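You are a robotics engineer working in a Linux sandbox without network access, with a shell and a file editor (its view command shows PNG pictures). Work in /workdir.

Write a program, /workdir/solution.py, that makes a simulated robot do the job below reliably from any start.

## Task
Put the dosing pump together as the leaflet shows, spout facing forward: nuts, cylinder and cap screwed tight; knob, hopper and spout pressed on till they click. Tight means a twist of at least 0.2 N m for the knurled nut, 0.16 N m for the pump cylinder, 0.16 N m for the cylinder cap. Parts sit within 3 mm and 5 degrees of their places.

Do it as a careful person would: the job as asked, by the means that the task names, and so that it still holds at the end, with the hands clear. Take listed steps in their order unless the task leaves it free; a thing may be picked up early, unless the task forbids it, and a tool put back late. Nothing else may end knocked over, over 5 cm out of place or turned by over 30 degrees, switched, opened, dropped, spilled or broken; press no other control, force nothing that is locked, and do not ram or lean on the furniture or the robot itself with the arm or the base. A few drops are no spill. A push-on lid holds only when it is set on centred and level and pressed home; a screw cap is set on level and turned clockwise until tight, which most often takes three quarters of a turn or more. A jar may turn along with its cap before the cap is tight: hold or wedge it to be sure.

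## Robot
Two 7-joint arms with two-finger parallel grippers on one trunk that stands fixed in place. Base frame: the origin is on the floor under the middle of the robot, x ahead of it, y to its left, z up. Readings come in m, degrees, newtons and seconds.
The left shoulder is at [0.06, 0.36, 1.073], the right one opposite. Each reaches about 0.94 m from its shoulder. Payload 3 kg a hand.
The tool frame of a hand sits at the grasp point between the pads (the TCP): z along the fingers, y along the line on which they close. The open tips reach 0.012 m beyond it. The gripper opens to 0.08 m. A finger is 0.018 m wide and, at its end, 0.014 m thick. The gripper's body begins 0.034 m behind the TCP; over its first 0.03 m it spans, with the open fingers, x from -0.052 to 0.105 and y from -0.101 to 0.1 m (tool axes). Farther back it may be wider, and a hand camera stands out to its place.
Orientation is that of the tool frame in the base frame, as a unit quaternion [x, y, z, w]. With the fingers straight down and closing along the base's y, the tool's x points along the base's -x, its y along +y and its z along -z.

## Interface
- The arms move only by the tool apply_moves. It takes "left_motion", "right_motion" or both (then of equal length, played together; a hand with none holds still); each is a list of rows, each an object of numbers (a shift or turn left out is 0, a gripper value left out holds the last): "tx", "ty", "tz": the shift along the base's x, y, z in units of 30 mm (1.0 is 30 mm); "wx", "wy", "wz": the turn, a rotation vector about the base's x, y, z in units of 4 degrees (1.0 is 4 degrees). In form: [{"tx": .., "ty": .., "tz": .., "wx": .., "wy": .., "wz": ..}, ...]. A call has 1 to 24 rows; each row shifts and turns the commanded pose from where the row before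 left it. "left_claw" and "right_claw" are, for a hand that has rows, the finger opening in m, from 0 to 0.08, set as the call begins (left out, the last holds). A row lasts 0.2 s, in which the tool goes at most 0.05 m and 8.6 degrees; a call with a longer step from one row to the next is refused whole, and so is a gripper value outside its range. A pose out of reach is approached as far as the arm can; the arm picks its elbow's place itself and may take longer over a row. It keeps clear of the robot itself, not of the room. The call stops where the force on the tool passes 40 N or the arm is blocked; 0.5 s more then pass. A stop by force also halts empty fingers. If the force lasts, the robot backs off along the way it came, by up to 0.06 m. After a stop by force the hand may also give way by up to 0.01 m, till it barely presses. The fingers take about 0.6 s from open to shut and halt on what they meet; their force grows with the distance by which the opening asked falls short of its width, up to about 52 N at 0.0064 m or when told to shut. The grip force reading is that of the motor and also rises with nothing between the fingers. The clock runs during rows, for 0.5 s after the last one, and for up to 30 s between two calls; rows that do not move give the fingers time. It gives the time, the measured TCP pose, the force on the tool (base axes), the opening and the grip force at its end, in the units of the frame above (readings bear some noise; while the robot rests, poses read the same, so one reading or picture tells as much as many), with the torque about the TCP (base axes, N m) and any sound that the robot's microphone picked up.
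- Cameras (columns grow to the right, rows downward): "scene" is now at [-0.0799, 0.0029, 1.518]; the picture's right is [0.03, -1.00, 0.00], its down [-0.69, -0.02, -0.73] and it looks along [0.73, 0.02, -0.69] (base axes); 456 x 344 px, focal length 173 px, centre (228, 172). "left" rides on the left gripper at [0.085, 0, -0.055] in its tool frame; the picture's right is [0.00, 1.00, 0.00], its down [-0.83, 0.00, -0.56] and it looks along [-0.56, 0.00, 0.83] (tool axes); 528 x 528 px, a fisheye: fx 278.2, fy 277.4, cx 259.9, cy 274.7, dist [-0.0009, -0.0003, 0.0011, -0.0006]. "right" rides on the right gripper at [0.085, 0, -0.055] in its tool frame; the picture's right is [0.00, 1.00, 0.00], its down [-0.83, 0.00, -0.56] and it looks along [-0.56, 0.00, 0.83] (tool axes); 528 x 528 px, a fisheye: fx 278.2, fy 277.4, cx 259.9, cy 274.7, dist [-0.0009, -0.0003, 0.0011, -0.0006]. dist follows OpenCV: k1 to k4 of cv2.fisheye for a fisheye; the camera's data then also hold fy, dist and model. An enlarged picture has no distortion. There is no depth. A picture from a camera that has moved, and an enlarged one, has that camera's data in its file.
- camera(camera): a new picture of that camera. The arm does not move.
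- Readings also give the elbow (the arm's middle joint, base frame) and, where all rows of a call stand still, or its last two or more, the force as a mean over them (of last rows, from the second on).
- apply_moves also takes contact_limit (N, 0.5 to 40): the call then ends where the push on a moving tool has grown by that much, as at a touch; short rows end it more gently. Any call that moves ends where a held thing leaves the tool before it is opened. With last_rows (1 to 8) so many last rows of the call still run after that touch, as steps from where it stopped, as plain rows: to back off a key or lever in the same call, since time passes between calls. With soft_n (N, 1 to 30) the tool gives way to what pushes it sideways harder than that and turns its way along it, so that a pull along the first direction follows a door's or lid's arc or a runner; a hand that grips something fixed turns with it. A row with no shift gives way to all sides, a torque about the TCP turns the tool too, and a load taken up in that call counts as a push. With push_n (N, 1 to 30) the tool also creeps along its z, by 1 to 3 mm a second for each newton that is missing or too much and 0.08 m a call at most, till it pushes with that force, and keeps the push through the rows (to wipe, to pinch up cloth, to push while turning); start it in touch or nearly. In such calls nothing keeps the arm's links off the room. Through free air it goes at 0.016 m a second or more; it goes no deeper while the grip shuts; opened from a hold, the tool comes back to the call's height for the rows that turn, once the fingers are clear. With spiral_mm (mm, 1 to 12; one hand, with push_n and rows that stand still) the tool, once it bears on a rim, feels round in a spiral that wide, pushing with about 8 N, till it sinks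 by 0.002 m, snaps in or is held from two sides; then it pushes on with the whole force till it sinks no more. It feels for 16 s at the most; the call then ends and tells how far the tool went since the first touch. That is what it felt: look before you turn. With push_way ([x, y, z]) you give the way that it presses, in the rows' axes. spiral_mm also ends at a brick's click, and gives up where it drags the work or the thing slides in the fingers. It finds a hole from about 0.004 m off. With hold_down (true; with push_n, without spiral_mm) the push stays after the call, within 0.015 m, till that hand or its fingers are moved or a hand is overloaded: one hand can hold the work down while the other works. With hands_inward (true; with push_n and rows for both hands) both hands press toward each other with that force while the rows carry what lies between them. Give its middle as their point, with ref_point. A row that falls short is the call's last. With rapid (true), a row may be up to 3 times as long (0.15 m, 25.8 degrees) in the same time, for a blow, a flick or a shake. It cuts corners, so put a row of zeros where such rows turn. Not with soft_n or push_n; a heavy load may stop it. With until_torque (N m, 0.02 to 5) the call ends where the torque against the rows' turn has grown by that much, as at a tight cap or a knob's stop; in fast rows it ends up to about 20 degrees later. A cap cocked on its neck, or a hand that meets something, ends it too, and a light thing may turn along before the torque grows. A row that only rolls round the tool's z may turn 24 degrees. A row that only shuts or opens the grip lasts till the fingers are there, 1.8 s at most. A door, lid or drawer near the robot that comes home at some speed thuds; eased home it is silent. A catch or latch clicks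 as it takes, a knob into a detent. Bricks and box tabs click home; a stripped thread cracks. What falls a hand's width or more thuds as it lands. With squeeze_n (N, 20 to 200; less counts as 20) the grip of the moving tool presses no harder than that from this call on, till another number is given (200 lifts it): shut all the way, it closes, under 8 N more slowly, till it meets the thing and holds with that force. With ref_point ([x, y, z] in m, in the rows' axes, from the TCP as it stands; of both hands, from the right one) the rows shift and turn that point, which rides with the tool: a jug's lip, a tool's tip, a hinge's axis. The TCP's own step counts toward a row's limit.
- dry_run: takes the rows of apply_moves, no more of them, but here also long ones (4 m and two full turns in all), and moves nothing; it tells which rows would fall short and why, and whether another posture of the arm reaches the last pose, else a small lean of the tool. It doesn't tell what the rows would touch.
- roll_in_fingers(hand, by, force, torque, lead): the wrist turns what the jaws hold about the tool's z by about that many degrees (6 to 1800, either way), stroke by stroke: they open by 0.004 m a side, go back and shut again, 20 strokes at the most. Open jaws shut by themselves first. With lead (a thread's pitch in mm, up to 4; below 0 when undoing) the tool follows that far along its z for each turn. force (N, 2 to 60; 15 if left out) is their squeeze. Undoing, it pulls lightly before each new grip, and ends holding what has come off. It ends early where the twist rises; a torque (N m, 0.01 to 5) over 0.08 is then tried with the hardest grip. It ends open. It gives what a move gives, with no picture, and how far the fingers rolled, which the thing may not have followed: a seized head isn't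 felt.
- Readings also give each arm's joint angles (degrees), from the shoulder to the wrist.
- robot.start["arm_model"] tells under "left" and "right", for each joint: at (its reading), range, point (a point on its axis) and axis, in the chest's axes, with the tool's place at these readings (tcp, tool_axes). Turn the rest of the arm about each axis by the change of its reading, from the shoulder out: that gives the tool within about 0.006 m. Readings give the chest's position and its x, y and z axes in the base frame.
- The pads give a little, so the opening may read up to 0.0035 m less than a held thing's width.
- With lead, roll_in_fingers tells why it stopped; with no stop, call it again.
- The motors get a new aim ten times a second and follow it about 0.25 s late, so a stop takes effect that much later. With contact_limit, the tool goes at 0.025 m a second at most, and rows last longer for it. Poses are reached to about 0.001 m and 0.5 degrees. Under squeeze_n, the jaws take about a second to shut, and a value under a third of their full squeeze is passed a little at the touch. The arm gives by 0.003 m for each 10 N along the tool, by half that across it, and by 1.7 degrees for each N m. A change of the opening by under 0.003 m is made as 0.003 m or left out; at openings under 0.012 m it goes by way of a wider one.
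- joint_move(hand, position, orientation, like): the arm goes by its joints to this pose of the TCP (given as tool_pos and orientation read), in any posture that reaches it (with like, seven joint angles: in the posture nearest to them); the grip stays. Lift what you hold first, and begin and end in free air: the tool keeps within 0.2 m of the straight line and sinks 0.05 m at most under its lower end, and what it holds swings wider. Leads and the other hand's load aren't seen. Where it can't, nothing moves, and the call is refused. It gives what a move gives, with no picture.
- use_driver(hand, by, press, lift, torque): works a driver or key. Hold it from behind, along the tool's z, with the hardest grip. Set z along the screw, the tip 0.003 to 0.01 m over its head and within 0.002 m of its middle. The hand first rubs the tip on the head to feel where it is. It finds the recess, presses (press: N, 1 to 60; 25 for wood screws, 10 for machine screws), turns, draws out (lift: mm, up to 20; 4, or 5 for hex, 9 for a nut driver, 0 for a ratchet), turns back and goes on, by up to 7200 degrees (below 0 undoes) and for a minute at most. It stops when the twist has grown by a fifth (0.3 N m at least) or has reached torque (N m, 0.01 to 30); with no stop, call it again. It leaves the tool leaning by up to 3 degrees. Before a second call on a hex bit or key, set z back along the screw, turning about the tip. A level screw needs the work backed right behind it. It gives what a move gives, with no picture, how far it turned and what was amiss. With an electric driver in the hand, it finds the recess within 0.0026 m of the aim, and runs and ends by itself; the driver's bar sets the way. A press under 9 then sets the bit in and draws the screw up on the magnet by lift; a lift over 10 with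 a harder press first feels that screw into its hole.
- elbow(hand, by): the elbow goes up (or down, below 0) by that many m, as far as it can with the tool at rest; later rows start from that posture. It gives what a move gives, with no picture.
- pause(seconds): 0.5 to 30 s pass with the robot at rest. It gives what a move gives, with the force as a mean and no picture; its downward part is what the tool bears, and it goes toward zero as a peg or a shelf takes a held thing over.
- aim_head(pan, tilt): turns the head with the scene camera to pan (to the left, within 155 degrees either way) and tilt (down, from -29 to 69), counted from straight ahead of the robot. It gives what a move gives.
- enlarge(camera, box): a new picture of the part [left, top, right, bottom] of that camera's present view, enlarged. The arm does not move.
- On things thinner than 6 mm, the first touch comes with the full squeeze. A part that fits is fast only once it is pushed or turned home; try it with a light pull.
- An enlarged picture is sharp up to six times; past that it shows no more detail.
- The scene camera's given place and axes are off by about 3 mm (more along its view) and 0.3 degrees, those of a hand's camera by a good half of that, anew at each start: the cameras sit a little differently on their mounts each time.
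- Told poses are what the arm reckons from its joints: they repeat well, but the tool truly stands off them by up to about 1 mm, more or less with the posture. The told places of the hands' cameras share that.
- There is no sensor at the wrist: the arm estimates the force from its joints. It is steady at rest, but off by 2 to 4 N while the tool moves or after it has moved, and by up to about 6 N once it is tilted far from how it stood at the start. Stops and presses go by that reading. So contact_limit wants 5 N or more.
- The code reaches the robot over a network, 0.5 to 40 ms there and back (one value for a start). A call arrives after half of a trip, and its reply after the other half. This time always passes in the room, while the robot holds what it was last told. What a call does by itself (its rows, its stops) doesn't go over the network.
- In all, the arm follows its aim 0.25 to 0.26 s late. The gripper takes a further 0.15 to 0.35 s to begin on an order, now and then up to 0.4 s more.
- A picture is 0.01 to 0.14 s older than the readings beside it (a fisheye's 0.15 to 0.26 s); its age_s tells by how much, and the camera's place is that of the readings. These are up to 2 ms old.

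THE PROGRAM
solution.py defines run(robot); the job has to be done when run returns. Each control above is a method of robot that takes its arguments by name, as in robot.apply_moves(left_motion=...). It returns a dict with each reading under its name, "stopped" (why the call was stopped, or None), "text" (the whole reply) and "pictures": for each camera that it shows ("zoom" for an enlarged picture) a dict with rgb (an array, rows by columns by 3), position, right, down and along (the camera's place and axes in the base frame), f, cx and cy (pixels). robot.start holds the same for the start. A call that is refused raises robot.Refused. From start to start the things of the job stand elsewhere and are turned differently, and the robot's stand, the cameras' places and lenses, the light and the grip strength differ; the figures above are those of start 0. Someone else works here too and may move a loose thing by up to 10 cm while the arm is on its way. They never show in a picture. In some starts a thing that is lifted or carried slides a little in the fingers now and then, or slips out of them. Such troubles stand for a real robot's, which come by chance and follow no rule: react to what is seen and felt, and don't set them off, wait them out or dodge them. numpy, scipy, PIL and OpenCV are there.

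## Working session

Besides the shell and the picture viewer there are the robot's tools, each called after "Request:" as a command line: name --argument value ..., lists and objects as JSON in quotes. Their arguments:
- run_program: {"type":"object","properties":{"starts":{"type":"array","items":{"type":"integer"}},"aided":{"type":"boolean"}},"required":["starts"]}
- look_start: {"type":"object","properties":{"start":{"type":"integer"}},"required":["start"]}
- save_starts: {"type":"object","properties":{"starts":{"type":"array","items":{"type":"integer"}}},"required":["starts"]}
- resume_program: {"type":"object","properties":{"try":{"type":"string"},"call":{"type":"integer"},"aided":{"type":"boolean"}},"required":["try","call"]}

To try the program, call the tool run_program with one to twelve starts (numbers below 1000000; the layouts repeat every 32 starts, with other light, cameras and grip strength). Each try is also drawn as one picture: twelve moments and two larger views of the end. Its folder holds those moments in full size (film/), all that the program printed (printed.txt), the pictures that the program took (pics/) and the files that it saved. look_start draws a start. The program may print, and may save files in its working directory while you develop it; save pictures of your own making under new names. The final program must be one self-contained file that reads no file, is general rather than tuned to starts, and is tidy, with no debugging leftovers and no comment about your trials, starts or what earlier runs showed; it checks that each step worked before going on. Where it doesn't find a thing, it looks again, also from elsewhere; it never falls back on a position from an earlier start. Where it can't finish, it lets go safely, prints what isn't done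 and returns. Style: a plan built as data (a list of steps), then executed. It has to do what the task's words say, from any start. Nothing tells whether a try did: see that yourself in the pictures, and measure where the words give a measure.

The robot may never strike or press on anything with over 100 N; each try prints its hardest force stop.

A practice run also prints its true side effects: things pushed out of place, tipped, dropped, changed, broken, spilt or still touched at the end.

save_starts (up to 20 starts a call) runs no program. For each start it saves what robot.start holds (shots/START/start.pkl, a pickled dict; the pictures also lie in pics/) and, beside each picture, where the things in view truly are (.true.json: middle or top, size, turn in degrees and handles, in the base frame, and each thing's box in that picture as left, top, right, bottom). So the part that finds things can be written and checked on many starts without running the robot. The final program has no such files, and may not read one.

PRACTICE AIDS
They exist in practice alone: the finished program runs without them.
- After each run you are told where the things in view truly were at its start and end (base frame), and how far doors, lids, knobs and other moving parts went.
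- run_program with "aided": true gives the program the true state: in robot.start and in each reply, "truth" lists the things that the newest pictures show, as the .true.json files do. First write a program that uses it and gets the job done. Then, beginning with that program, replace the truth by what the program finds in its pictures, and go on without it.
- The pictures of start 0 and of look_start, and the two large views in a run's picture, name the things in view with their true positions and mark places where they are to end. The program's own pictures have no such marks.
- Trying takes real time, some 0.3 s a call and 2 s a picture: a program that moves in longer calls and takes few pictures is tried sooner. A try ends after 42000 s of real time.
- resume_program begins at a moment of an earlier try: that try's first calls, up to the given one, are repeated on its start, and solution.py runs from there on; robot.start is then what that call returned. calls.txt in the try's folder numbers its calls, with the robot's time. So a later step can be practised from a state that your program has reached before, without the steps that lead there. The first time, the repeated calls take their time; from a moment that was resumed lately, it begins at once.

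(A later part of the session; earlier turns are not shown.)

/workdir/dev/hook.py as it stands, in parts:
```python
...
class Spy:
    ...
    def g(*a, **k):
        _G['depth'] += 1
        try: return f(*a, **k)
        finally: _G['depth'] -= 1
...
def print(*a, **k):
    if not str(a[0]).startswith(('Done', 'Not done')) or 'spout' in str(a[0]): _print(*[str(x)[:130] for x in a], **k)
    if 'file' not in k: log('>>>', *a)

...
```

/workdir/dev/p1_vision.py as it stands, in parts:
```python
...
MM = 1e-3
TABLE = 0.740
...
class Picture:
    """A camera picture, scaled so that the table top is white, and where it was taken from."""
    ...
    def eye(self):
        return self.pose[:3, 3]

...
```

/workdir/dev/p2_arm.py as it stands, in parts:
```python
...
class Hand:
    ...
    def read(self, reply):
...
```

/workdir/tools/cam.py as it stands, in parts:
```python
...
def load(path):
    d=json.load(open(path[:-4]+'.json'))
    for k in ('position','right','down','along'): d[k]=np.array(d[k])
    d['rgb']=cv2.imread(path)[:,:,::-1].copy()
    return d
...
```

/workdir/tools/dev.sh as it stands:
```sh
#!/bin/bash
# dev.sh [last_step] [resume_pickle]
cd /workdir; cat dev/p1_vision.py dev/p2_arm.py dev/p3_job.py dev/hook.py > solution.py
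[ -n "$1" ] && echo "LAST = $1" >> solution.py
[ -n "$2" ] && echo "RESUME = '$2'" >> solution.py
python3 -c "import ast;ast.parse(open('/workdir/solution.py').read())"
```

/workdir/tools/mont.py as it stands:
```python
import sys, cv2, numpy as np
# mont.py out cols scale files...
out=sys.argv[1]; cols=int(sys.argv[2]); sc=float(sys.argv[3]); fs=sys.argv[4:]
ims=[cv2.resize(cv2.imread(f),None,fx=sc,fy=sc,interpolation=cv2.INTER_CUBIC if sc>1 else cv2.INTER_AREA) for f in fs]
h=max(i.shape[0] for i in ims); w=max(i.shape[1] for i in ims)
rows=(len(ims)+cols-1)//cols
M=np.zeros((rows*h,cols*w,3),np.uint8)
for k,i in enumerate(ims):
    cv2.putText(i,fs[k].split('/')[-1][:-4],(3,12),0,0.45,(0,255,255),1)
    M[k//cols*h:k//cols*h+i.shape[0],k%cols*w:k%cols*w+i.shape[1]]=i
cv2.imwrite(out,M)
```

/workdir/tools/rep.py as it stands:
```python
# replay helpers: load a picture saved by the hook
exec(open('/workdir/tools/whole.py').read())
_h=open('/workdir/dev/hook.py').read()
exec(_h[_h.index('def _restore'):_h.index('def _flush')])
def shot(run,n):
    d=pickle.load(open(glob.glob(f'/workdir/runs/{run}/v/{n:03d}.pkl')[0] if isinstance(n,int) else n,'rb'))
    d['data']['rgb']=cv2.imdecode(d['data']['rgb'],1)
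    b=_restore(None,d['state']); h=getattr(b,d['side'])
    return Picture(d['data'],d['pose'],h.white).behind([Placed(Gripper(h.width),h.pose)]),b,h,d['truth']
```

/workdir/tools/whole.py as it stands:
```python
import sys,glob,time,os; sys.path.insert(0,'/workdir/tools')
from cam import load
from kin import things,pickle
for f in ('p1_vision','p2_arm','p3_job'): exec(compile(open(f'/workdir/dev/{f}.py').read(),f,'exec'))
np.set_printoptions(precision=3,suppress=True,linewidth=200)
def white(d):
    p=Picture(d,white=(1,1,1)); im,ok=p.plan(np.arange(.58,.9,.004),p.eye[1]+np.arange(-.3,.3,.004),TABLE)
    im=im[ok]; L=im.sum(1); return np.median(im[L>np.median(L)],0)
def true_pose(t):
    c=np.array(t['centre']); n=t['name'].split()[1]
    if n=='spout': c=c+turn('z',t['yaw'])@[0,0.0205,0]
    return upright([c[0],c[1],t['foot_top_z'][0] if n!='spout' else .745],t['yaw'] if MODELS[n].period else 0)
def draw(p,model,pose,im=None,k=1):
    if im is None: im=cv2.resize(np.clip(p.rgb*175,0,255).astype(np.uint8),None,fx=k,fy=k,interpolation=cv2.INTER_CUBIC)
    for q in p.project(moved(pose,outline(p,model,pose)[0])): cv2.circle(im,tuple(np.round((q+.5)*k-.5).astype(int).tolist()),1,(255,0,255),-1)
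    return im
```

```bash
cd /workdir; cat > tools/extremes.py <<'EOF'
exec(open('/workdir/tools/rep.py').read())
S={}
for k in list(range(32))+list(range(200,300)):
    st=pickle.load(open(f'/workdir/shots/{k}/start.pkl','rb'))
    for side in ('right','left'):
        d=st['pictures'][side]; p=Picture(d,None,np.ones(3))
        plan,shown=p.plan(np.arange(0.58,0.9,4*MM),p.eye[1]+np.arange(-0.3,0.3,4*MM),TABLE)
        br=plan[shown].sum(1); w=np.median(plan[shown][br>np.median(br)],0)
        im=np.asarray(d['rgb'],np.float32); g=im.mean(2)
        body=g[450:490,200:330]; noise=(body-cv2.GaussianBlur(body,(0,0),2)).std()/w.mean()
        pads=g[340:420,100:430]; gx=np.abs(np.diff(cv2.GaussianBlur(pads,(0,0),.5),axis=1)); sharp=np.percentile(gx,99.7)/np.ptp(np.percentile(pads,[1,97]))
        S[k,side[0]]=dict(bright=w.mean(),sat=(plan[shown].min(1)>250).mean(),warm=w[0]/w[2],green=2*w[1]/(w[0]+w[2]),noise=noise,sharp=sharp)
for name in ('bright','sat','warm','green','noise','sharp'):
    o=sorted(S,key=lambda k:S[k][name]); f=lambda ks:' '.join(f'{k[0]}{k[1]}:{S[k][name]:.3g}' for k in ks)
    print(name,'LOW',f(o[:6]),'| MED',f(o[len(o)//2:][:1]),'| HIGH',f(o[::-1][:6]))
EOF
python3 tools/extremes.py
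```

```text
bright LOW 11r:125 260r:142 19r:143 284l:144 292r:145 203l:146 | MED 222l:180 | HIGH 239r:253 226r:241 261l:237 28r:236 279l:234 204r:230
sat LOW 0r:0 0l:0 1r:0 1l:0 2r:0 2l:0 | MED 239l:0 | HIGH 239r:0.267 279l:0.138 261l:0.114 226r:0.111 268l:0.0427 214l:0.0356
warm LOW 243l:0.664 281l:0.944 263r:0.954 263l:0.957 259l:0.958 262r:0.958 | MED 5l:1.1 | HIGH 260r:1.33 295r:1.32 294r:1.3 288r:1.29 285l:1.28 202r:1.28
green LOW 224r:0.965 273r:0.969 294r:0.97 11l:0.971 210r:0.973 30l:0.975 | MED 8r:1.01 | HIGH 298l:1.05 243l:1.04 18l:1.03 258r:1.03 264r:1.03 281l:1.03
noise LOW 235r:0.0142 250r:0.016 205r:0.0179 207r:0.0198 6r:0.0199 258r:0.0227 | MED 31r:0.0511 | HIGH 219l:0.136 1l:0.128 286l:0.121 292l:0.12 293l:0.117 236l:0.105
sharp LOW 21r:0.231 291l:0.231 278l:0.232 270l:0.234 205r:0.236 17r:0.238 | MED 259l:0.33 | HIGH 14r:0.486 226r:0.483 245r:0.475 254l:0.472 263r:0.468 212r:0.467
```

```bash
cd /workdir; python3 tools/mont.py /tmp/m.png 4 0.66 shots/243/pics/000_left.png shots/239/pics/000_right.png shots/260/pics/000_right.png shots/291/pics/000_left.png; tools/dev.sh
```

```text
(no output)
```

View /tmp/m.png

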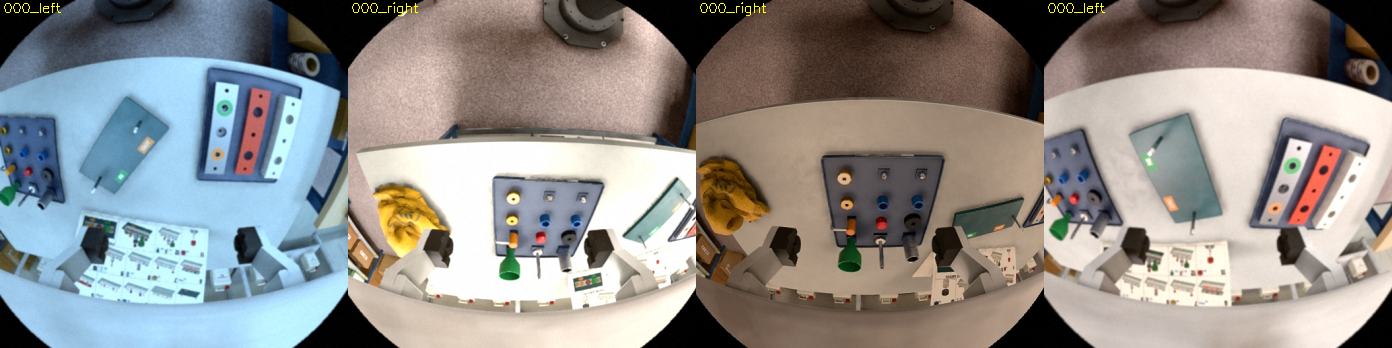

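Request:
run_program --starts '[243,239,260,291,226,261,279,295,81,278,224,298]' --aided true

```text
start 243: the program ran to its end; ended at 364 s after 96 calls; force stops 0; side effects: none; picture: runs/063_start243/film.png
truly, at the start (base frame, m): pump stand middle [0.732, 0.087, 0.78], turned 140.0 degrees; valve block middle [0.685, 0.485, 0.76], turned -2.0 degrees; pump gasket middle [0.682, 0.404, 0.758], turned -2.0 degrees; valve cover middle [0.679, 0.323, 0.755], turned -2.0 degrees; valve seat middle [0.73, -0.139, 0.757], turned -101.0 degrees; valve ball middle [0.665, -0.126, 0.753], turned -101.0 degrees; valve seat middle [0.715, -0.213, 0.757], turned -101.0 degrees; valve ball middle [0.65, -0.2, 0.753], turned -101.0 degrees; pump piston middle [0.844, -0.239, 0.795], turned -101.0 degrees; knurled nut middle [0.635, -0.275, 0.754], turned -101.0 degrees; knurled nut middle [0.7, -0.288, 0.754], turned -101.0 degrees; pump cylinder middle [0.859, -0.165, 0.783], turned -101.0 degrees; cylinder cap middle [0.794, -0.152, 0.753], turned -101.0 degrees; piston knob middle [0.779, -0.226, 0.756], turned -101.0 degrees; pump hopper middle [0.829, -0.314, 0.791], turned -101.0 degrees; pump spout middle [0.757, -0.314, 0.767], turned -11.0 degrees
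truly, at the end (base frame, m): pump stand middle [0.732, 0.087, 0.78], turned 140.0 degrees; valve block middle [0.685, 0.485, 0.76], turned -2.0 degrees; pump gasket middle [0.682, 0.404, 0.758], turned -2.0 degrees; valve cover middle [0.679, 0.323, 0.755], turned -2.0 degrees; valve seat middle [0.73, -0.139, 0.757], turned -101.0 degrees; valve ball middle [0.665, -0.126, 0.753], turned -101.0 degrees; valve seat middle [0.715, -0.213, 0.757], turned -101.0 degrees; valve ball middle [0.65, -0.2, 0.753], turned -101.0 degrees; pump piston middle [0.844, -0.239, 0.795], turned -101.0 degrees; knurled nut middle [0.635, -0.275, 0.754], turned -101.0 degrees; knurled nut middle [0.7, -0.288, 0.754], turned -101.0 degrees; pump cylinder middle [0.859, -0.165, 0.783], turned -101.0 degrees; cylinder cap middle [0.794, -0.152, 0.753], turned -101.0 degrees; piston knob middle [0.779, -0.226, 0.756], turned -101.0 degrees; pump hopper middle [0.829, -0.314, 0.791], turned -101.0 degrees; pump spout middle [0.757, -0.314, 0.767], turned -11.0 degrees
Giving up bringing the stand within reach: a cover is nowhere to be seen
Not done: setting the spout in on the OUT side, turning it to face forward, pressing it on

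start 239: the program ran to its end; ended at 831 s after 440 calls; force stops 1, the hardest at 40 N; side effects: none; picture: runs/063_start239/film.png
truly, at the start (base frame, m): pump stand middle [0.724, 0.072, 0.78], turned 154.0 degrees; valve block middle [0.761, 0.438, 0.76], turned -3.0 degrees; pump gasket middle [0.757, 0.358, 0.758], turned -3.0 degrees; valve cover middle [0.753, 0.277, 0.755], turned -3.0 degrees; valve seat middle [0.711, -0.212, 0.757], turned -94.0 degrees; valve ball middle [0.645, -0.208, 0.753], turned -94.0 degrees; valve seat middle [0.706, -0.288, 0.757], turned -94.0 degrees; valve ball middle [0.64, -0.284, 0.753], turned -94.0 degrees; pump piston middle [0.838, -0.297, 0.795], turned -94.0 degrees; knurled nut middle [0.635, -0.359, 0.754], turned -94.0 degrees; knurled nut middle [0.701, -0.364, 0.754], turned -94.0 degrees; pump cylinder middle [0.843, -0.221, 0.783], turned -94.0 degrees; cylinder cap middle [0.777, -0.217, 0.753], turned -94.0 degrees; piston knob middle [0.772, -0.292, 0.756], turned -94.0 degrees; pump hopper middle [0.832, -0.373, 0.791], turned -94.0 degrees; pump spout middle [0.761, -0.383, 0.767], turned -4.0 degrees
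truly, at the end (base frame, m): pump stand middle [0.652, -0.004, 0.78], turned -166.0 degrees; valve block middle [0.651, -0.004, 0.769], turned 14.0 degrees; pump gasket middle [0.651, -0.004, 0.785], turned 14.0 degrees; valve cover middle [0.651, -0.005, 0.797], turned -166.0 degrees; valve seat middle [0.598, -0.018, 0.778], turned -80.0 degrees; valve ball middle [0.705, 0.009, 0.78], turned -79.0 degrees; valve seat middle [0.705, 0.009, 0.778], turned -64.0 degrees; valve ball middle [0.599, -0.018, 0.78], turned -65.0 degrees; pump piston middle [0.651, -0.005, 0.862], turned -64.0 degrees; knurled nut middle [0.742, 0.018, 0.816], turned -85.0 degrees; knurled nut middle [0.561, -0.027, 0.816], turned -89.0 degrees; pump cylinder middle [0.651, -0.005, 0.835], turned -79.0 degrees; cylinder cap middle [0.651, -0.005, 0.872], turned -72.0 degrees; piston knob middle [0.651, -0.005, 0.915], turned -64.0 degrees; pump hopper middle [0.705, 0.008, 0.843], turned -35.0 degrees; pump spout middle [0.592, 0.001, 0.819], turned -164.0 degrees
Setback in setting the block in: stopped in row 16 (left hand): the held thing left the tool; the commanded pose is now the measur
Done: setting the spout in on the OUT side, turning it to face forward, pressing it on

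start 260: the program ran to its end; ended at 841 s after 428 calls; force stops 0; side effects: none; picture: runs/063_start260/film.png
truly, at the start (base frame, m): pump stand middle [0.819, 0.115, 0.78], turned 100.0 degrees; valve block middle [0.74, 0.522, 0.76], turned 1.0 degrees; pump gasket middle [0.741, 0.441, 0.758], turned 1.0 degrees; valve cover middle [0.743, 0.36, 0.755], turned 1.0 degrees; valve seat middle [0.728, -0.127, 0.757], turned -90.0 degrees; valve ball middle [0.662, -0.127, 0.753], turned -90.0 degrees; valve seat middle [0.729, -0.203, 0.757], turned -90.0 degrees; valve ball middle [0.663, -0.203, 0.753], turned -90.0 degrees; pump piston middle [0.861, -0.202, 0.795], turned -90.0 degrees; knurled nut middle [0.663, -0.279, 0.754], turned -90.0 degrees; knurled nut middle [0.729, -0.279, 0.754], turned -90.0 degrees; pump cylinder middle [0.86, -0.126, 0.783], turned -90.0 degrees; cylinder cap middle [0.794, -0.126, 0.753], turned -90.0 degrees; piston knob middle [0.795, -0.202, 0.756], turned -90.0 degrees; pump hopper middle [0.861, -0.278, 0.791], turned -90.0 degrees; pump spout middle [0.791, -0.293, 0.767], turned 0.0 degrees
truly, at the end (base frame, m): pump stand middle [0.675, 0.074, 0.78], turned 134.0 degrees; valve block middle [0.675, 0.075, 0.769], turned -46.0 degrees; pump gasket middle [0.676, 0.074, 0.785], turned -47.0 degrees; valve cover middle [0.676, 0.074, 0.797], turned 133.0 degrees; valve seat middle [0.637, 0.114, 0.778], turned -76.0 degrees; valve ball middle [0.714, 0.035, 0.78], turned -75.0 degrees; valve seat middle [0.713, 0.035, 0.778], turned -76.0 degrees; valve ball middle [0.637, 0.114, 0.78], turned -60.0 degrees; pump piston middle [0.676, 0.074, 0.862], turned -66.0 degrees;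 knurled nut middle [0.74, 0.007, 0.816], turned -97.0 degrees; knurled nut middle [0.611, 0.141, 0.816], turned -88.0 degrees; pump cylinder middle [0.676, 0.074, 0.835], turned -75.0 degrees; cylinder cap middle [0.676, 0.074, 0.872], turned -72.0 degrees; piston knob middle [0.676, 0.074, 0.915], turned -61.0 degrees; pump hopper middle [0.714, 0.034, 0.843], turned -47.0 degrees; pump spout middle [0.653, 0.128, 0.819], turned 133.0 degrees
Done: setting the spout in on the OUT side, turning it to face forward, pressing it on

start 291: the program ran to its end; ended at 788 s after 434 calls; force stops 0; side effects: none; picture: runs/063_start291/film.png
truly, at the start (base frame, m): pump stand middle [0.728, 0.111, 0.78], turned 15.0 degrees; valve block middle [0.765, 0.484, 0.76], turned -8.0 degrees; pump gasket middle [0.754, 0.404, 0.758], turned -8.0 degrees; valve cover middle [0.744, 0.324, 0.755], turned -8.0 degrees; valve seat middle [0.715, -0.126, 0.757], turned -86.0 degrees; valve ball middle [0.649, -0.13, 0.753], turned -86.0 degrees; valve seat middle [0.72, -0.201, 0.757], turned -86.0 degrees; valve ball middle [0.654, -0.206, 0.753], turned -86.0 degrees; pump piston middle [0.852, -0.192, 0.795], turned -86.0 degrees; knurled nut middle [0.659, -0.282, 0.754], turned -86.0 degrees; knurled nut middle [0.725, -0.277, 0.754], turned -86.0 degrees; pump cylinder middle [0.846, -0.117, 0.783], turned -86.0 degrees; cylinder cap middle [0.78, -0.121, 0.753], turned -86.0 degrees; piston knob middle [0.786, -0.197, 0.756], turned -86.0 degrees; pump hopper middle [0.857, -0.268, 0.791], turned -86.0 degrees; pump spout middle [0.787, -0.288, 0.767], turned 4.0 degrees
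truly, at the end (base frame, m): pump stand middle [0.661, 0.075, 0.78], turned -34.0 degrees; valve block middle [0.66, 0.076, 0.769], turned -34.0 degrees; pump gasket middle [0.66, 0.076, 0.785], turned -34.0 degrees; valve cover middle [0.661, 0.075, 0.797], turned -34.0 degrees; valve seat middle [0.706, 0.045, 0.778], turned -71.0 degrees; valve ball middle [0.615, 0.107, 0.78], turned -74.0 degrees; valve seat middle [0.615, 0.106, 0.778], turned -56.0 degrees; valve ball middle [0.707, 0.044, 0.78], turned -72.0 degrees; pump piston middle [0.661, 0.075, 0.862], turned -59.0 degrees; knurled nut middle [0.584, 0.127, 0.816], turned -66.0 degrees; knurled nut middle [0.737, 0.022, 0.816], turned -74.0 degrees; pump cylinder middle [0.661, 0.075, 0.835], turned -58.0 degrees; cylinder cap middle [0.661, 0.075, 0.872], turned -69.0 degrees; piston knob middle [0.661, 0.075, 0.915], turned -60.0 degrees; pump hopper middle [0.616, 0.106, 0.843], turned -61.0 degrees; pump spout middle [0.695, 0.028, 0.819], turned -36.0 degrees
Setback in setting the cap in, screwing it tight: stopped in row 6 (right hand): the held thing left the tool; the commanded pose 
Done: setting the spout in on the OUT side, turning it to face forward, pressing it on

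start 226: the program ran to its end; ended at 867 s after 441 calls; force stops 0; side effects: none; picture: runs/063_start226/film.png
truly, at the start (base frame, m): pump stand middle [0.73, 0.05, 0.78], turned -163.0 degrees; valve block middle [0.697, 0.456, 0.76], turned 24.0 degrees; pump gasket middle [0.73, 0.383, 0.758], turned 24.0 degrees; valve cover middle [0.763, 0.309, 0.755], turned 24.0 degrees; valve seat middle [0.72, -0.207, 0.757], turned -90.0 degrees; valve ball middle [0.654, -0.207, 0.753], turned -90.0 degrees; valve seat middle [0.72, -0.283, 0.757], turned -90.0 degrees; valve ball middle [0.654, -0.283, 0.753], turned -90.0 degrees; pump piston middle [0.852, -0.283, 0.795], turned -90.0 degrees; knurled nut middle [0.654, -0.359, 0.754], turned -90.0 degrees; knurled nut middle [0.72, -0.359, 0.754], turned -90.0 degrees; pump cylinder middle [0.852, -0.207, 0.783], turned -90.0 degrees; cylinder cap middle [0.786, -0.207, 0.753], turned -90.0 degrees; piston knob middle [0.786, -0.283, 0.756], turned -90.0 degrees; pump hopper middle [0.852, -0.359, 0.791], turned -90.0 degrees; pump spout middle [0.782, -0.374, 0.767], turned 0.0 degrees
truly, at the end (base frame, m): pump stand middle [0.657, -0.022, 0.78], turned -143.0 degrees; valve block middle [0.658, -0.022, 0.769], turned 36.0 degrees; pump gasket middle [0.658, -0.022, 0.785], turned 37.0 degrees; valve cover middle [0.658, -0.022, 0.797], turned -143.0 degrees; valve seat middle [0.613, -0.055, 0.778], turned -62.0 degrees; valve ball middle [0.702, 0.011, 0.78], turned -68.0 degrees; valve seat middle [0.702, 0.011, 0.778], turned -68.0 degrees; valve ball middle [0.614, -0.055, 0.78], turned -69.0 degrees; pump piston middle [0.657, -0.022, 0.862], turned -69.0 degrees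; knurled nut middle [0.732, 0.033, 0.816], turned -62.0 degrees; knurled nut middle [0.583, -0.078, 0.816], turned -81.0 degrees; pump cylinder middle [0.658, -0.022, 0.835], turned -69.0 degrees; cylinder cap middle [0.658, -0.022, 0.872], turned -61.0 degrees; piston knob middle [0.657, -0.022, 0.915], turned -68.0 degrees; pump hopper middle [0.702, 0.011, 0.843], turned -113.0 degrees; pump spout middle [0.601, -0.039, 0.819], turned -142.0 degrees
Setback in setting the gasket in: stopped in row 3 (left hand): the held thing left the tool; the commanded pose is now the measur
Setback in setting the nut in on the IN side, screwing it tight: the nut didn't come tight
Done: setting the spout in on the OUT side, turning it to face forward, pressing it on

start 261: the program ran to its end; ended at 885 s after 443 calls; force stops 0; side effects: none; picture: runs/063_start261/film.png
truly, at the start (base frame, m): pump stand middle [0.81, 0.02, 0.78], turned 95.0 degrees; valve block middle [0.729, 0.372, 0.76], turned 2.0 degrees; pump gasket middle [0.732, 0.291, 0.758], turned 2.0 degrees; valve cover middle [0.734, 0.21, 0.755], turned 2.0 degrees; valve seat middle [0.717, -0.185, 0.757], turned -99.0 degrees; valve ball middle [0.652, -0.175, 0.753], turned -99.0 degrees; valve seat middle [0.705, -0.26, 0.757], turned -99.0 degrees; valve ball middle [0.64, -0.25, 0.753], turned -99.0 degrees; pump piston middle [0.835, -0.281, 0.795], turned -99.0 degrees; knurled nut middle [0.628, -0.325, 0.754], turned -99.0 degrees; knurled nut middle [0.693, -0.335, 0.754], turned -99.0 degrees; pump cylinder middle [0.847, -0.206, 0.783], turned -99.0 degrees; cylinder cap middle [0.782, -0.196, 0.753], turned -99.0 degrees; piston knob middle [0.77, -0.271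, 0.756], turned -99.0 degrees; pump hopper middle [0.823, -0.356, 0.791], turned -99.0 degrees; pump spout middle [0.751, -0.359, 0.767], turned -9.0 degrees
truly, at the end (base frame, m): pump stand middle [0.685, 0.008, 0.78], turned 146.0 degrees; valve block middle [0.684, 0.009, 0.769], turned -34.0 degrees; pump gasket middle [0.684, 0.009, 0.785], turned -34.0 degrees; valve cover middle [0.685, 0.009, 0.797], turned 146.0 degrees; valve seat middle [0.73, -0.021, 0.778], turned -88.0 degrees; valve ball middle [0.73, -0.021, 0.78], turned -89.0 degrees; valve seat middle [0.638, 0.039, 0.778], turned -73.0 degrees; valve ball middle [0.639, 0.04, 0.78], turned -72.0 degrees; pump piston middle [0.685, 0.009, 0.862], turned -71.0 degrees; knurled nut middle [0.607, 0.059, 0.816], turned -86.0 degrees; knurled nut middle [0.762, -0.044, 0.816], turned -178.0 degrees; pump cylinder middle [0.685, 0.009, 0.835], turned -71.0 degrees; cylinder cap middle [0.685, 0.009, 0.872], turned -84.0 degrees; piston knob middle [0.685, 0.009, 0.915], turned -72.0 degrees; pump hopper middle [0.73, -0.022, 0.843], turned -71.0 degrees; pump spout middle [0.65, 0.056, 0.819], turned 146.0 degrees
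Setback in setting the nut in on the IN side, screwing it tight: stopped in row 9 (right hand): the held thing left the tool; the 
Done: setting the spout in on the OUT side, turning it to face forward, pressing it on

start 279: the program ran to its end; ended at 771 s after 416 calls; force stops 0; side effects: none; picture: runs/063_start279/film.png
truly, at the start (base frame, m): pump stand middle [0.768, 0.151, 0.78], turned -100.0 degrees; valve block middle [0.825, 0.522, 0.76], turned -5.0 degrees; pump gasket middle [0.817, 0.442, 0.758], turned -5.0 degrees; valve cover middle [0.809, 0.361, 0.755], turned -5.0 degrees; valve seat middle [0.744, -0.095, 0.757], turned -90.0 degrees; valve ball middle [0.678, -0.095, 0.753], turned -90.0 degrees; valve seat middle [0.744, -0.171, 0.757], turned -90.0 degrees; valve ball middle [0.678, -0.171, 0.753], turned -90.0 degrees; pump piston middle [0.876, -0.172, 0.795], turned -90.0 degrees; knurled nut middle [0.678, -0.247, 0.754], turned -90.0 degrees; knurled nut middle [0.744, -0.247, 0.754], turned -90.0 degrees; pump cylinder middle [0.876, -0.096, 0.783], turned -90.0 degrees; cylinder cap middle [0.81, -0.095, 0.753], turned -90.0 degrees; piston knob middle [0.81, -0.171, 0.756], turned -90.0 degrees; pump hopper middle [0.876, -0.248, 0.791], turned -90.0 degrees; pump spout middle [0.805, -0.262, 0.767], turned 0.0 degrees
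truly, at the end (base frame, m): pump stand middle [0.68, 0.096, 0.78], turned -56.0 degrees; valve block middle [0.681, 0.097, 0.769], turned -56.0 degrees; pump gasket middle [0.68, 0.096, 0.785], turned -56.0 degrees; valve cover middle [0.68, 0.096, 0.797], turned -56.0 degrees; valve seat middle [0.711, 0.051, 0.778], turned -85.0 degrees; valve ball middle [0.649, 0.142, 0.78], turned -70.0 degrees; valve seat middle [0.649, 0.142, 0.778], turned -70.0 degrees; valve ball middle [0.712, 0.051, 0.78], turned -71.0 degrees; pump piston middle [0.68, 0.096, 0.862], turned -70.0 degrees; knurled nut middle [0.628, 0.172, 0.816], turned -79.0 degrees; knurled nut middle [0.733, 0.019, 0.816], turned -96.0 degrees; pump cylinder middle [0.68, 0.096, 0.835], turned -69.0 degrees; cylinder cap middle [0.68, 0.096, 0.872], turned -68.0 degrees; piston knob middle [0.68, 0.096, 0.915], turned -71.0 degrees; pump hopper middle [0.649, 0.141, 0.843], turned -55.0 degrees; pump spout middle [0.694, 0.04, 0.819], turned -57.0 degrees
Done: setting the spout in on the OUT side, turning it to face forward, pressing it on

start 295: the program ran to its end; ended at 758 s after 425 calls; force stops 0; side effects: none; picture: runs/063_start295/film.png
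truly, at the start (base frame, m): pump stand middle [0.723, 0.093, 0.78], turned -15.0 degrees; valve block middle [0.677, 0.555, 0.76], turned 0.0 degrees; pump gasket middle [0.676, 0.474, 0.758], turned 0.0 degrees; valve cover middle [0.675, 0.393, 0.755], turned 0.0 degrees; valve seat middle [0.686, -0.105, 0.757], turned -87.0 degrees; valve ball middle [0.62, -0.109, 0.753], turned -87.0 degrees; valve seat middle [0.691, -0.181, 0.757], turned -87.0 degrees; valve ball middle [0.625, -0.185, 0.753], turned -87.0 degrees; pump piston middle [0.822, -0.173, 0.795], turned -87.0 degrees; knurled nut middle [0.629, -0.261, 0.754], turned -87.0 degrees; knurled nut middle [0.695, -0.257, 0.754], turned -87.0 degrees; pump cylinder middle [0.818, -0.098, 0.783], turned -87.0 degrees; cylinder cap middle [0.752, -0.101, 0.753], turned -87.0 degrees; piston knob middle [0.757, -0.177, 0.756], turned -87.0 degrees; pump hopper middle [0.827, -0.249, 0.791], turned -87.0 degrees; pump spout middle [0.757, -0.268, 0.767], turned 3.0 degrees
truly, at the end (base frame, m): pump stand middle [0.665, 0.1, 0.78], turned -49.0 degrees; valve block middle [0.666, 0.099, 0.769], turned -50.0 degrees; pump gasket middle [0.666, 0.1, 0.785], turned -49.0 degrees; valve cover middle [0.666, 0.1, 0.797], turned -49.0 degrees; valve seat middle [0.63, 0.141, 0.778], turned -77.0 degrees; valve ball middle [0.701, 0.058, 0.78], turned -75.0 degrees; valve seat middle [0.702, 0.058, 0.778], turned -76.0 degrees; valve ball middle [0.631, 0.141, 0.78], turned -61.0 degrees; pump piston middle [0.666, 0.1, 0.862], turned -60.0 degrees; knurled nut middle [0.605, 0.17, 0.816], turned -69.0 degrees; knurled nut middle [0.726, 0.029, 0.816], turned -85.0 degrees; pump cylinder middle [0.666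, 0.1, 0.835], turned -60.0 degrees; cylinder cap middle [0.666, 0.1, 0.872], turned -72.0 degrees; piston knob middle [0.666, 0.1, 0.915], turned -61.0 degrees; pump hopper middle [0.63, 0.142, 0.843], turned -46.0 degrees; pump spout middle [0.686, 0.046, 0.819], turned -51.0 degrees
Done: setting the spout in on the OUT side, turning it to face forward, pressing it on

start 81: the program ran to its end; ended at 711 s after 384 calls; force stops 0; side effects: none; picture: runs/063_start81/film.png
truly, at the start (base frame, m): pump stand middle [0.681, 0.011, 0.78], turned -27.0 degrees; valve block middle [0.753, 0.433, 0.76], turned -21.0 degrees; pump gasket middle [0.724, 0.357, 0.758], turned -21.0 degrees; valve cover middle [0.696, 0.282, 0.755], turned -21.0 degrees; valve seat middle [0.677, -0.203, 0.757], turned -91.0 degrees; valve ball middle [0.611, -0.202, 0.753], turned -91.0 degrees; valve seat middle [0.676, -0.279, 0.757], turned -91.0 degrees; valve ball middle [0.61, -0.278, 0.753], turned -91.0 degrees; pump piston middle [0.808, -0.281, 0.795], turned -91.0 degrees; knurled nut middle [0.608, -0.354, 0.754], turned -91.0 degrees; knurled nut middle [0.674, -0.355, 0.754], turned -91.0 degrees; pump cylinder middle [0.809, -0.205, 0.783], turned -91.0 degrees; cylinder cap middle [0.743, -0.204, 0.753], turned -91.0 degrees; piston knob middle [0.742, -0.28, 0.756], turned -91.0 degrees; pump hopper middle [0.806, -0.357, 0.791], turned -91.0 degrees; pump spout middle [0.735, -0.371, 0.767], turned -1.0 degrees
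truly, at the end (base frame, m): pump stand middle [0.681, 0.011, 0.78], turned -27.0 degrees; valve block middle [0.68, 0.012, 0.769], turned -27.0 degrees; pump gasket middle [0.681, 0.011, 0.785], turned -28.0 degrees; valve cover middle [0.68, 0.012, 0.797], turned -28.0 degrees; valve seat middle [0.729, -0.013, 0.778], turned -74.0 degrees; valve ball middle [0.73, -0.013, 0.78], turned -74.0 degrees; valve seat middle [0.632, 0.038, 0.778], turned -65.0 degrees; valve ball middle [0.632, 0.037, 0.78], turned -58.0 degrees; pump piston middle [0.681, 0.012, 0.862], turned -58.0 degrees; knurled nut middle [0.763, -0.031, 0.816], turned -95.0 degrees; knurled nut middle [0.598, 0.054, 0.816], turned -83.0 degrees; pump cylinder middle [0.68, 0.012, 0.835], turned -73.0 degrees; cylinder cap middle [0.68, 0.012, 0.872], turned -71.0 degrees; piston knob middle [0.681, 0.012, 0.915], turned -74.0 degrees; pump hopper middle [0.632, 0.038, 0.843], turned -58.0 degrees; pump spout middle [0.719, -0.031, 0.819], turned -29.0 degrees
Done: setting the spout in on the OUT side, turning it to face forward, pressing it on

start 278: the program ran to its end; ended at 878 s after 444 calls; force stops 0; side effects: none; picture: runs/063_start278/film.png
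truly, at the start (base frame, m): pump stand middle [0.768, -0.028, 0.78], turned 158.0 degrees; valve block middle [0.736, 0.388, 0.76], turned 9.0 degrees; pump gasket middle [0.748, 0.308, 0.758], turned 9.0 degrees; valve cover middle [0.76, 0.228, 0.755], turned 9.0 degrees; valve seat middle [0.697, -0.209, 0.757], turned -88.0 degrees; valve ball middle [0.631, -0.211, 0.753], turned -88.0 degrees; valve seat middle [0.7, -0.285, 0.757], turned -88.0 degrees; valve ball middle [0.634, -0.287, 0.753], turned -88.0 degrees; pump piston middle [0.832, -0.279, 0.795], turned -88.0 degrees; knurled nut middle [0.637, -0.363, 0.754], turned -88.0 degrees; knurled nut middle [0.703, -0.361, 0.754], turned -88.0 degrees; pump cylinder middle [0.829, -0.203, 0.783], turned -88.0 degrees; cylinder cap middle [0.763, -0.206, 0.753], turned -88.0 degrees; piston knob middle [0.766, -0.282, 0.756], turned -88.0 degrees; pump hopper middle [0.835, -0.355, 0.791], turned -88.0 degrees; pump spout middle [0.764, -0.373, 0.767], turned 2.0 degrees
truly, at the end (base frame, m): pump stand middle [0.675, -0.001, 0.78], turned 161.0 degrees; valve block middle [0.676, 0.0, 0.769], turned -19.0 degrees; pump gasket middle [0.675, 0.0, 0.785], turned -19.0 degrees; valve cover middle [0.675, 0.0, 0.797], turned 161.0 degrees; valve seat middle [0.623, 0.018, 0.778], turned -64.0 degrees; valve ball middle [0.728, -0.018, 0.78], turned -77.0 degrees; valve seat middle [0.727, -0.018, 0.778], turned -81.0 degrees; valve ball middle [0.624, 0.018, 0.78], turned -61.0 degrees; pump piston middle [0.675, 0.0, 0.862], turned -61.0 degrees; knurled nut middle [0.762, -0.031, 0.816], turned -86.0 degrees; knurled nut middle [0.587, 0.03, 0.816], turned -70.0 degrees; pump cylinder middle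 [0.675, 0.0, 0.835], turned -62.0 degrees; cylinder cap middle [0.675, 0.0, 0.872], turned -76.0 degrees; piston knob middle [0.675, 0.0, 0.915], turned -62.0 degrees; pump hopper middle [0.727, -0.018, 0.843], turned -63.0 degrees; pump spout middle [0.63, 0.037, 0.819], turned 161.0 degrees
Setback in setting the seat in on the IN side: the seat is not where it was
Setback in setting the gasket in: stopped in row 3 (left hand): the held thing left the tool; the commanded pose is now the measur
Done: setting the spout in on the OUT side, turning it to face forward, pressing it on

start 224: the program ran to its end; ended at 907 s after 466 calls; force stops 0; side effects: none; picture: runs/063_start224/film.png
truly, at the start (base frame, m): pump stand middle [0.694, 0.069, 0.78], turned 60.0 degrees; valve block middle [0.712, 0.46, 0.76], turned 16.0 degrees; pump gasket middle [0.734, 0.382, 0.758], turned 16.0 degrees; valve cover middle [0.757, 0.304, 0.755], turned 16.0 degrees; valve seat middle [0.71, -0.203, 0.757], turned -82.0 degrees; valve ball middle [0.645, -0.212, 0.753], turned -82.0 degrees; valve seat middle [0.72, -0.279, 0.757], turned -82.0 degrees; valve ball middle [0.655, -0.287, 0.753], turned -82.0 degrees; pump piston middle [0.851, -0.261, 0.795], turned -82.0 degrees; knurled nut middle [0.665, -0.363, 0.754], turned -82.0 degrees; knurled nut middle [0.73, -0.354, 0.754], turned -82.0 degrees; pump cylinder middle [0.841, -0.186, 0.783], turned -82.0 degrees; cylinder cap middle [0.775, -0.194, 0.753], turned -82.0 degrees; piston knob middle [0.786, -0.27, 0.756], turned -82.0 degrees; pump hopper middle [0.861, -0.336, 0.791], turned -82.0 degrees; pump spout middle [0.793, -0.36, 0.767], turned 8.0 degrees
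truly, at the end (base frame, m): pump stand middle [0.644, -0.012, 0.78], turned 59.0 degrees; valve block middle [0.644, -0.012, 0.769], turned -121.0 degrees; pump gasket middle [0.644, -0.013, 0.785], turned 59.0 degrees; valve cover middle [0.644, -0.012, 0.797], turned 60.0 degrees; valve seat middle [0.672, 0.035, 0.778], turned -68.0 degrees; valve ball middle [0.672, 0.036, 0.78], turned -67.0 degrees; valve seat middle [0.616, -0.059, 0.778], turned -69.0 degrees; valve ball middle [0.616, -0.059, 0.78], turned -68.0 degrees; pump piston middle [0.644, -0.012, 0.862], turned -53.0 degrees; knurled nut middle [0.597, -0.092, 0.816], turned -77.0 degrees; knurled nut middle [0.691, 0.068, 0.816], turned -78.0 degrees; pump cylinder middle [0.644, -0.012, 0.835], turned -68.0 degrees; cylinder cap middle [0.644, -0.012, 0.872], turned -69.0 degrees; piston knob middle [0.644, -0.012, 0.915], turned -52.0 degrees; pump hopper middle [0.616, -0.06, 0.843], turned -53.0 degrees; pump spout middle [0.689, 0.025, 0.819], turned 58.0 degrees
Setback in setting the cover in: the cover didn't go in
Setback in setting the knob in, pressing it on: the knob is not where it was
Done: setting the spout in on the OUT side, turning it to face forward, pressing it on

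start 298: the program ran to its end; ended at 791 s after 417 calls; force stops 0; side effects: none; picture: runs/063_start298/film.png
truly, at the start (base frame, m): pump stand middle [0.801, 0.004, 0.78], turned 78.0 degrees; valve block middle [0.768, 0.39, 0.76], turned -2.0 degrees; pump gasket middle [0.765, 0.309, 0.758], turned -2.0 degrees; valve cover middle [0.762, 0.228, 0.755], turned -2.0 degrees; valve seat middle [0.721, -0.212, 0.757], turned -98.0 degrees; valve ball middle [0.656, -0.204, 0.753], turned -98.0 degrees; valve seat middle [0.711, -0.288, 0.757], turned -98.0 degrees; valve ball middle [0.646, -0.279, 0.753], turned -98.0 degrees; pump piston middle [0.842, -0.305, 0.795], turned -98.0 degrees; knurled nut middle [0.636, -0.354, 0.754], turned -98.0 degrees; knurled nut middle [0.701, -0.363, 0.754], turned -98.0 degrees; pump cylinder middle [0.852, -0.23, 0.783], turned -98.0 degrees; cylinder cap middle [0.787, -0.221, 0.753], turned -98.0 degrees; piston knob middle [0.777, -0.296, 0.756], turned -98.0 degrees; pump hopper middle [0.832, -0.38, 0.791], turned -98.0 degrees; pump spout middle [0.76, -0.386, 0.767], turned -8.0 degrees
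truly, at the end (base frame, m): pump stand middle [0.651, 0.017, 0.78], turned 77.0 degrees; valve block middle [0.65, 0.017, 0.769], turned -103.0 degrees; pump gasket middle [0.65, 0.017, 0.785], turned -103.0 degrees; valve cover middle [0.651, 0.018, 0.797], turned 77.0 degrees; valve seat middle [0.663, 0.071, 0.778], turned -81.0 degrees; valve ball middle [0.663, 0.071, 0.78], turned -81.0 degrees; valve seat middle [0.638, -0.036, 0.778], turned -70.0 degrees; valve ball middle [0.639, -0.036, 0.78], turned -81.0 degrees; pump piston middle [0.651, 0.018, 0.862], turned -67.0 degrees; knurled nut middle [0.672, 0.108, 0.816], turned -92.0 degrees; knurled nut middle [0.63, -0.073, 0.816], turned -100.0 degrees; pump cylinder middle [0.651, 0.018, 0.835], turned -81.0 degrees; cylinder cap middle [0.651, 0.018, 0.872], turned -81.0 degrees; piston knob middle [0.651, 0.018, 0.915], turned -66.0 degrees; pump hopper middle [0.638, -0.036, 0.843], turned -67.0 degrees; pump spout middle [0.683, 0.066, 0.819], turned 75.0 degrees
Setback in setting the nut in on the IN side, screwing it tight: the nut is not where it was
Done: setting the spout in on the OUT side, turning it to face forward, pressing it on
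```

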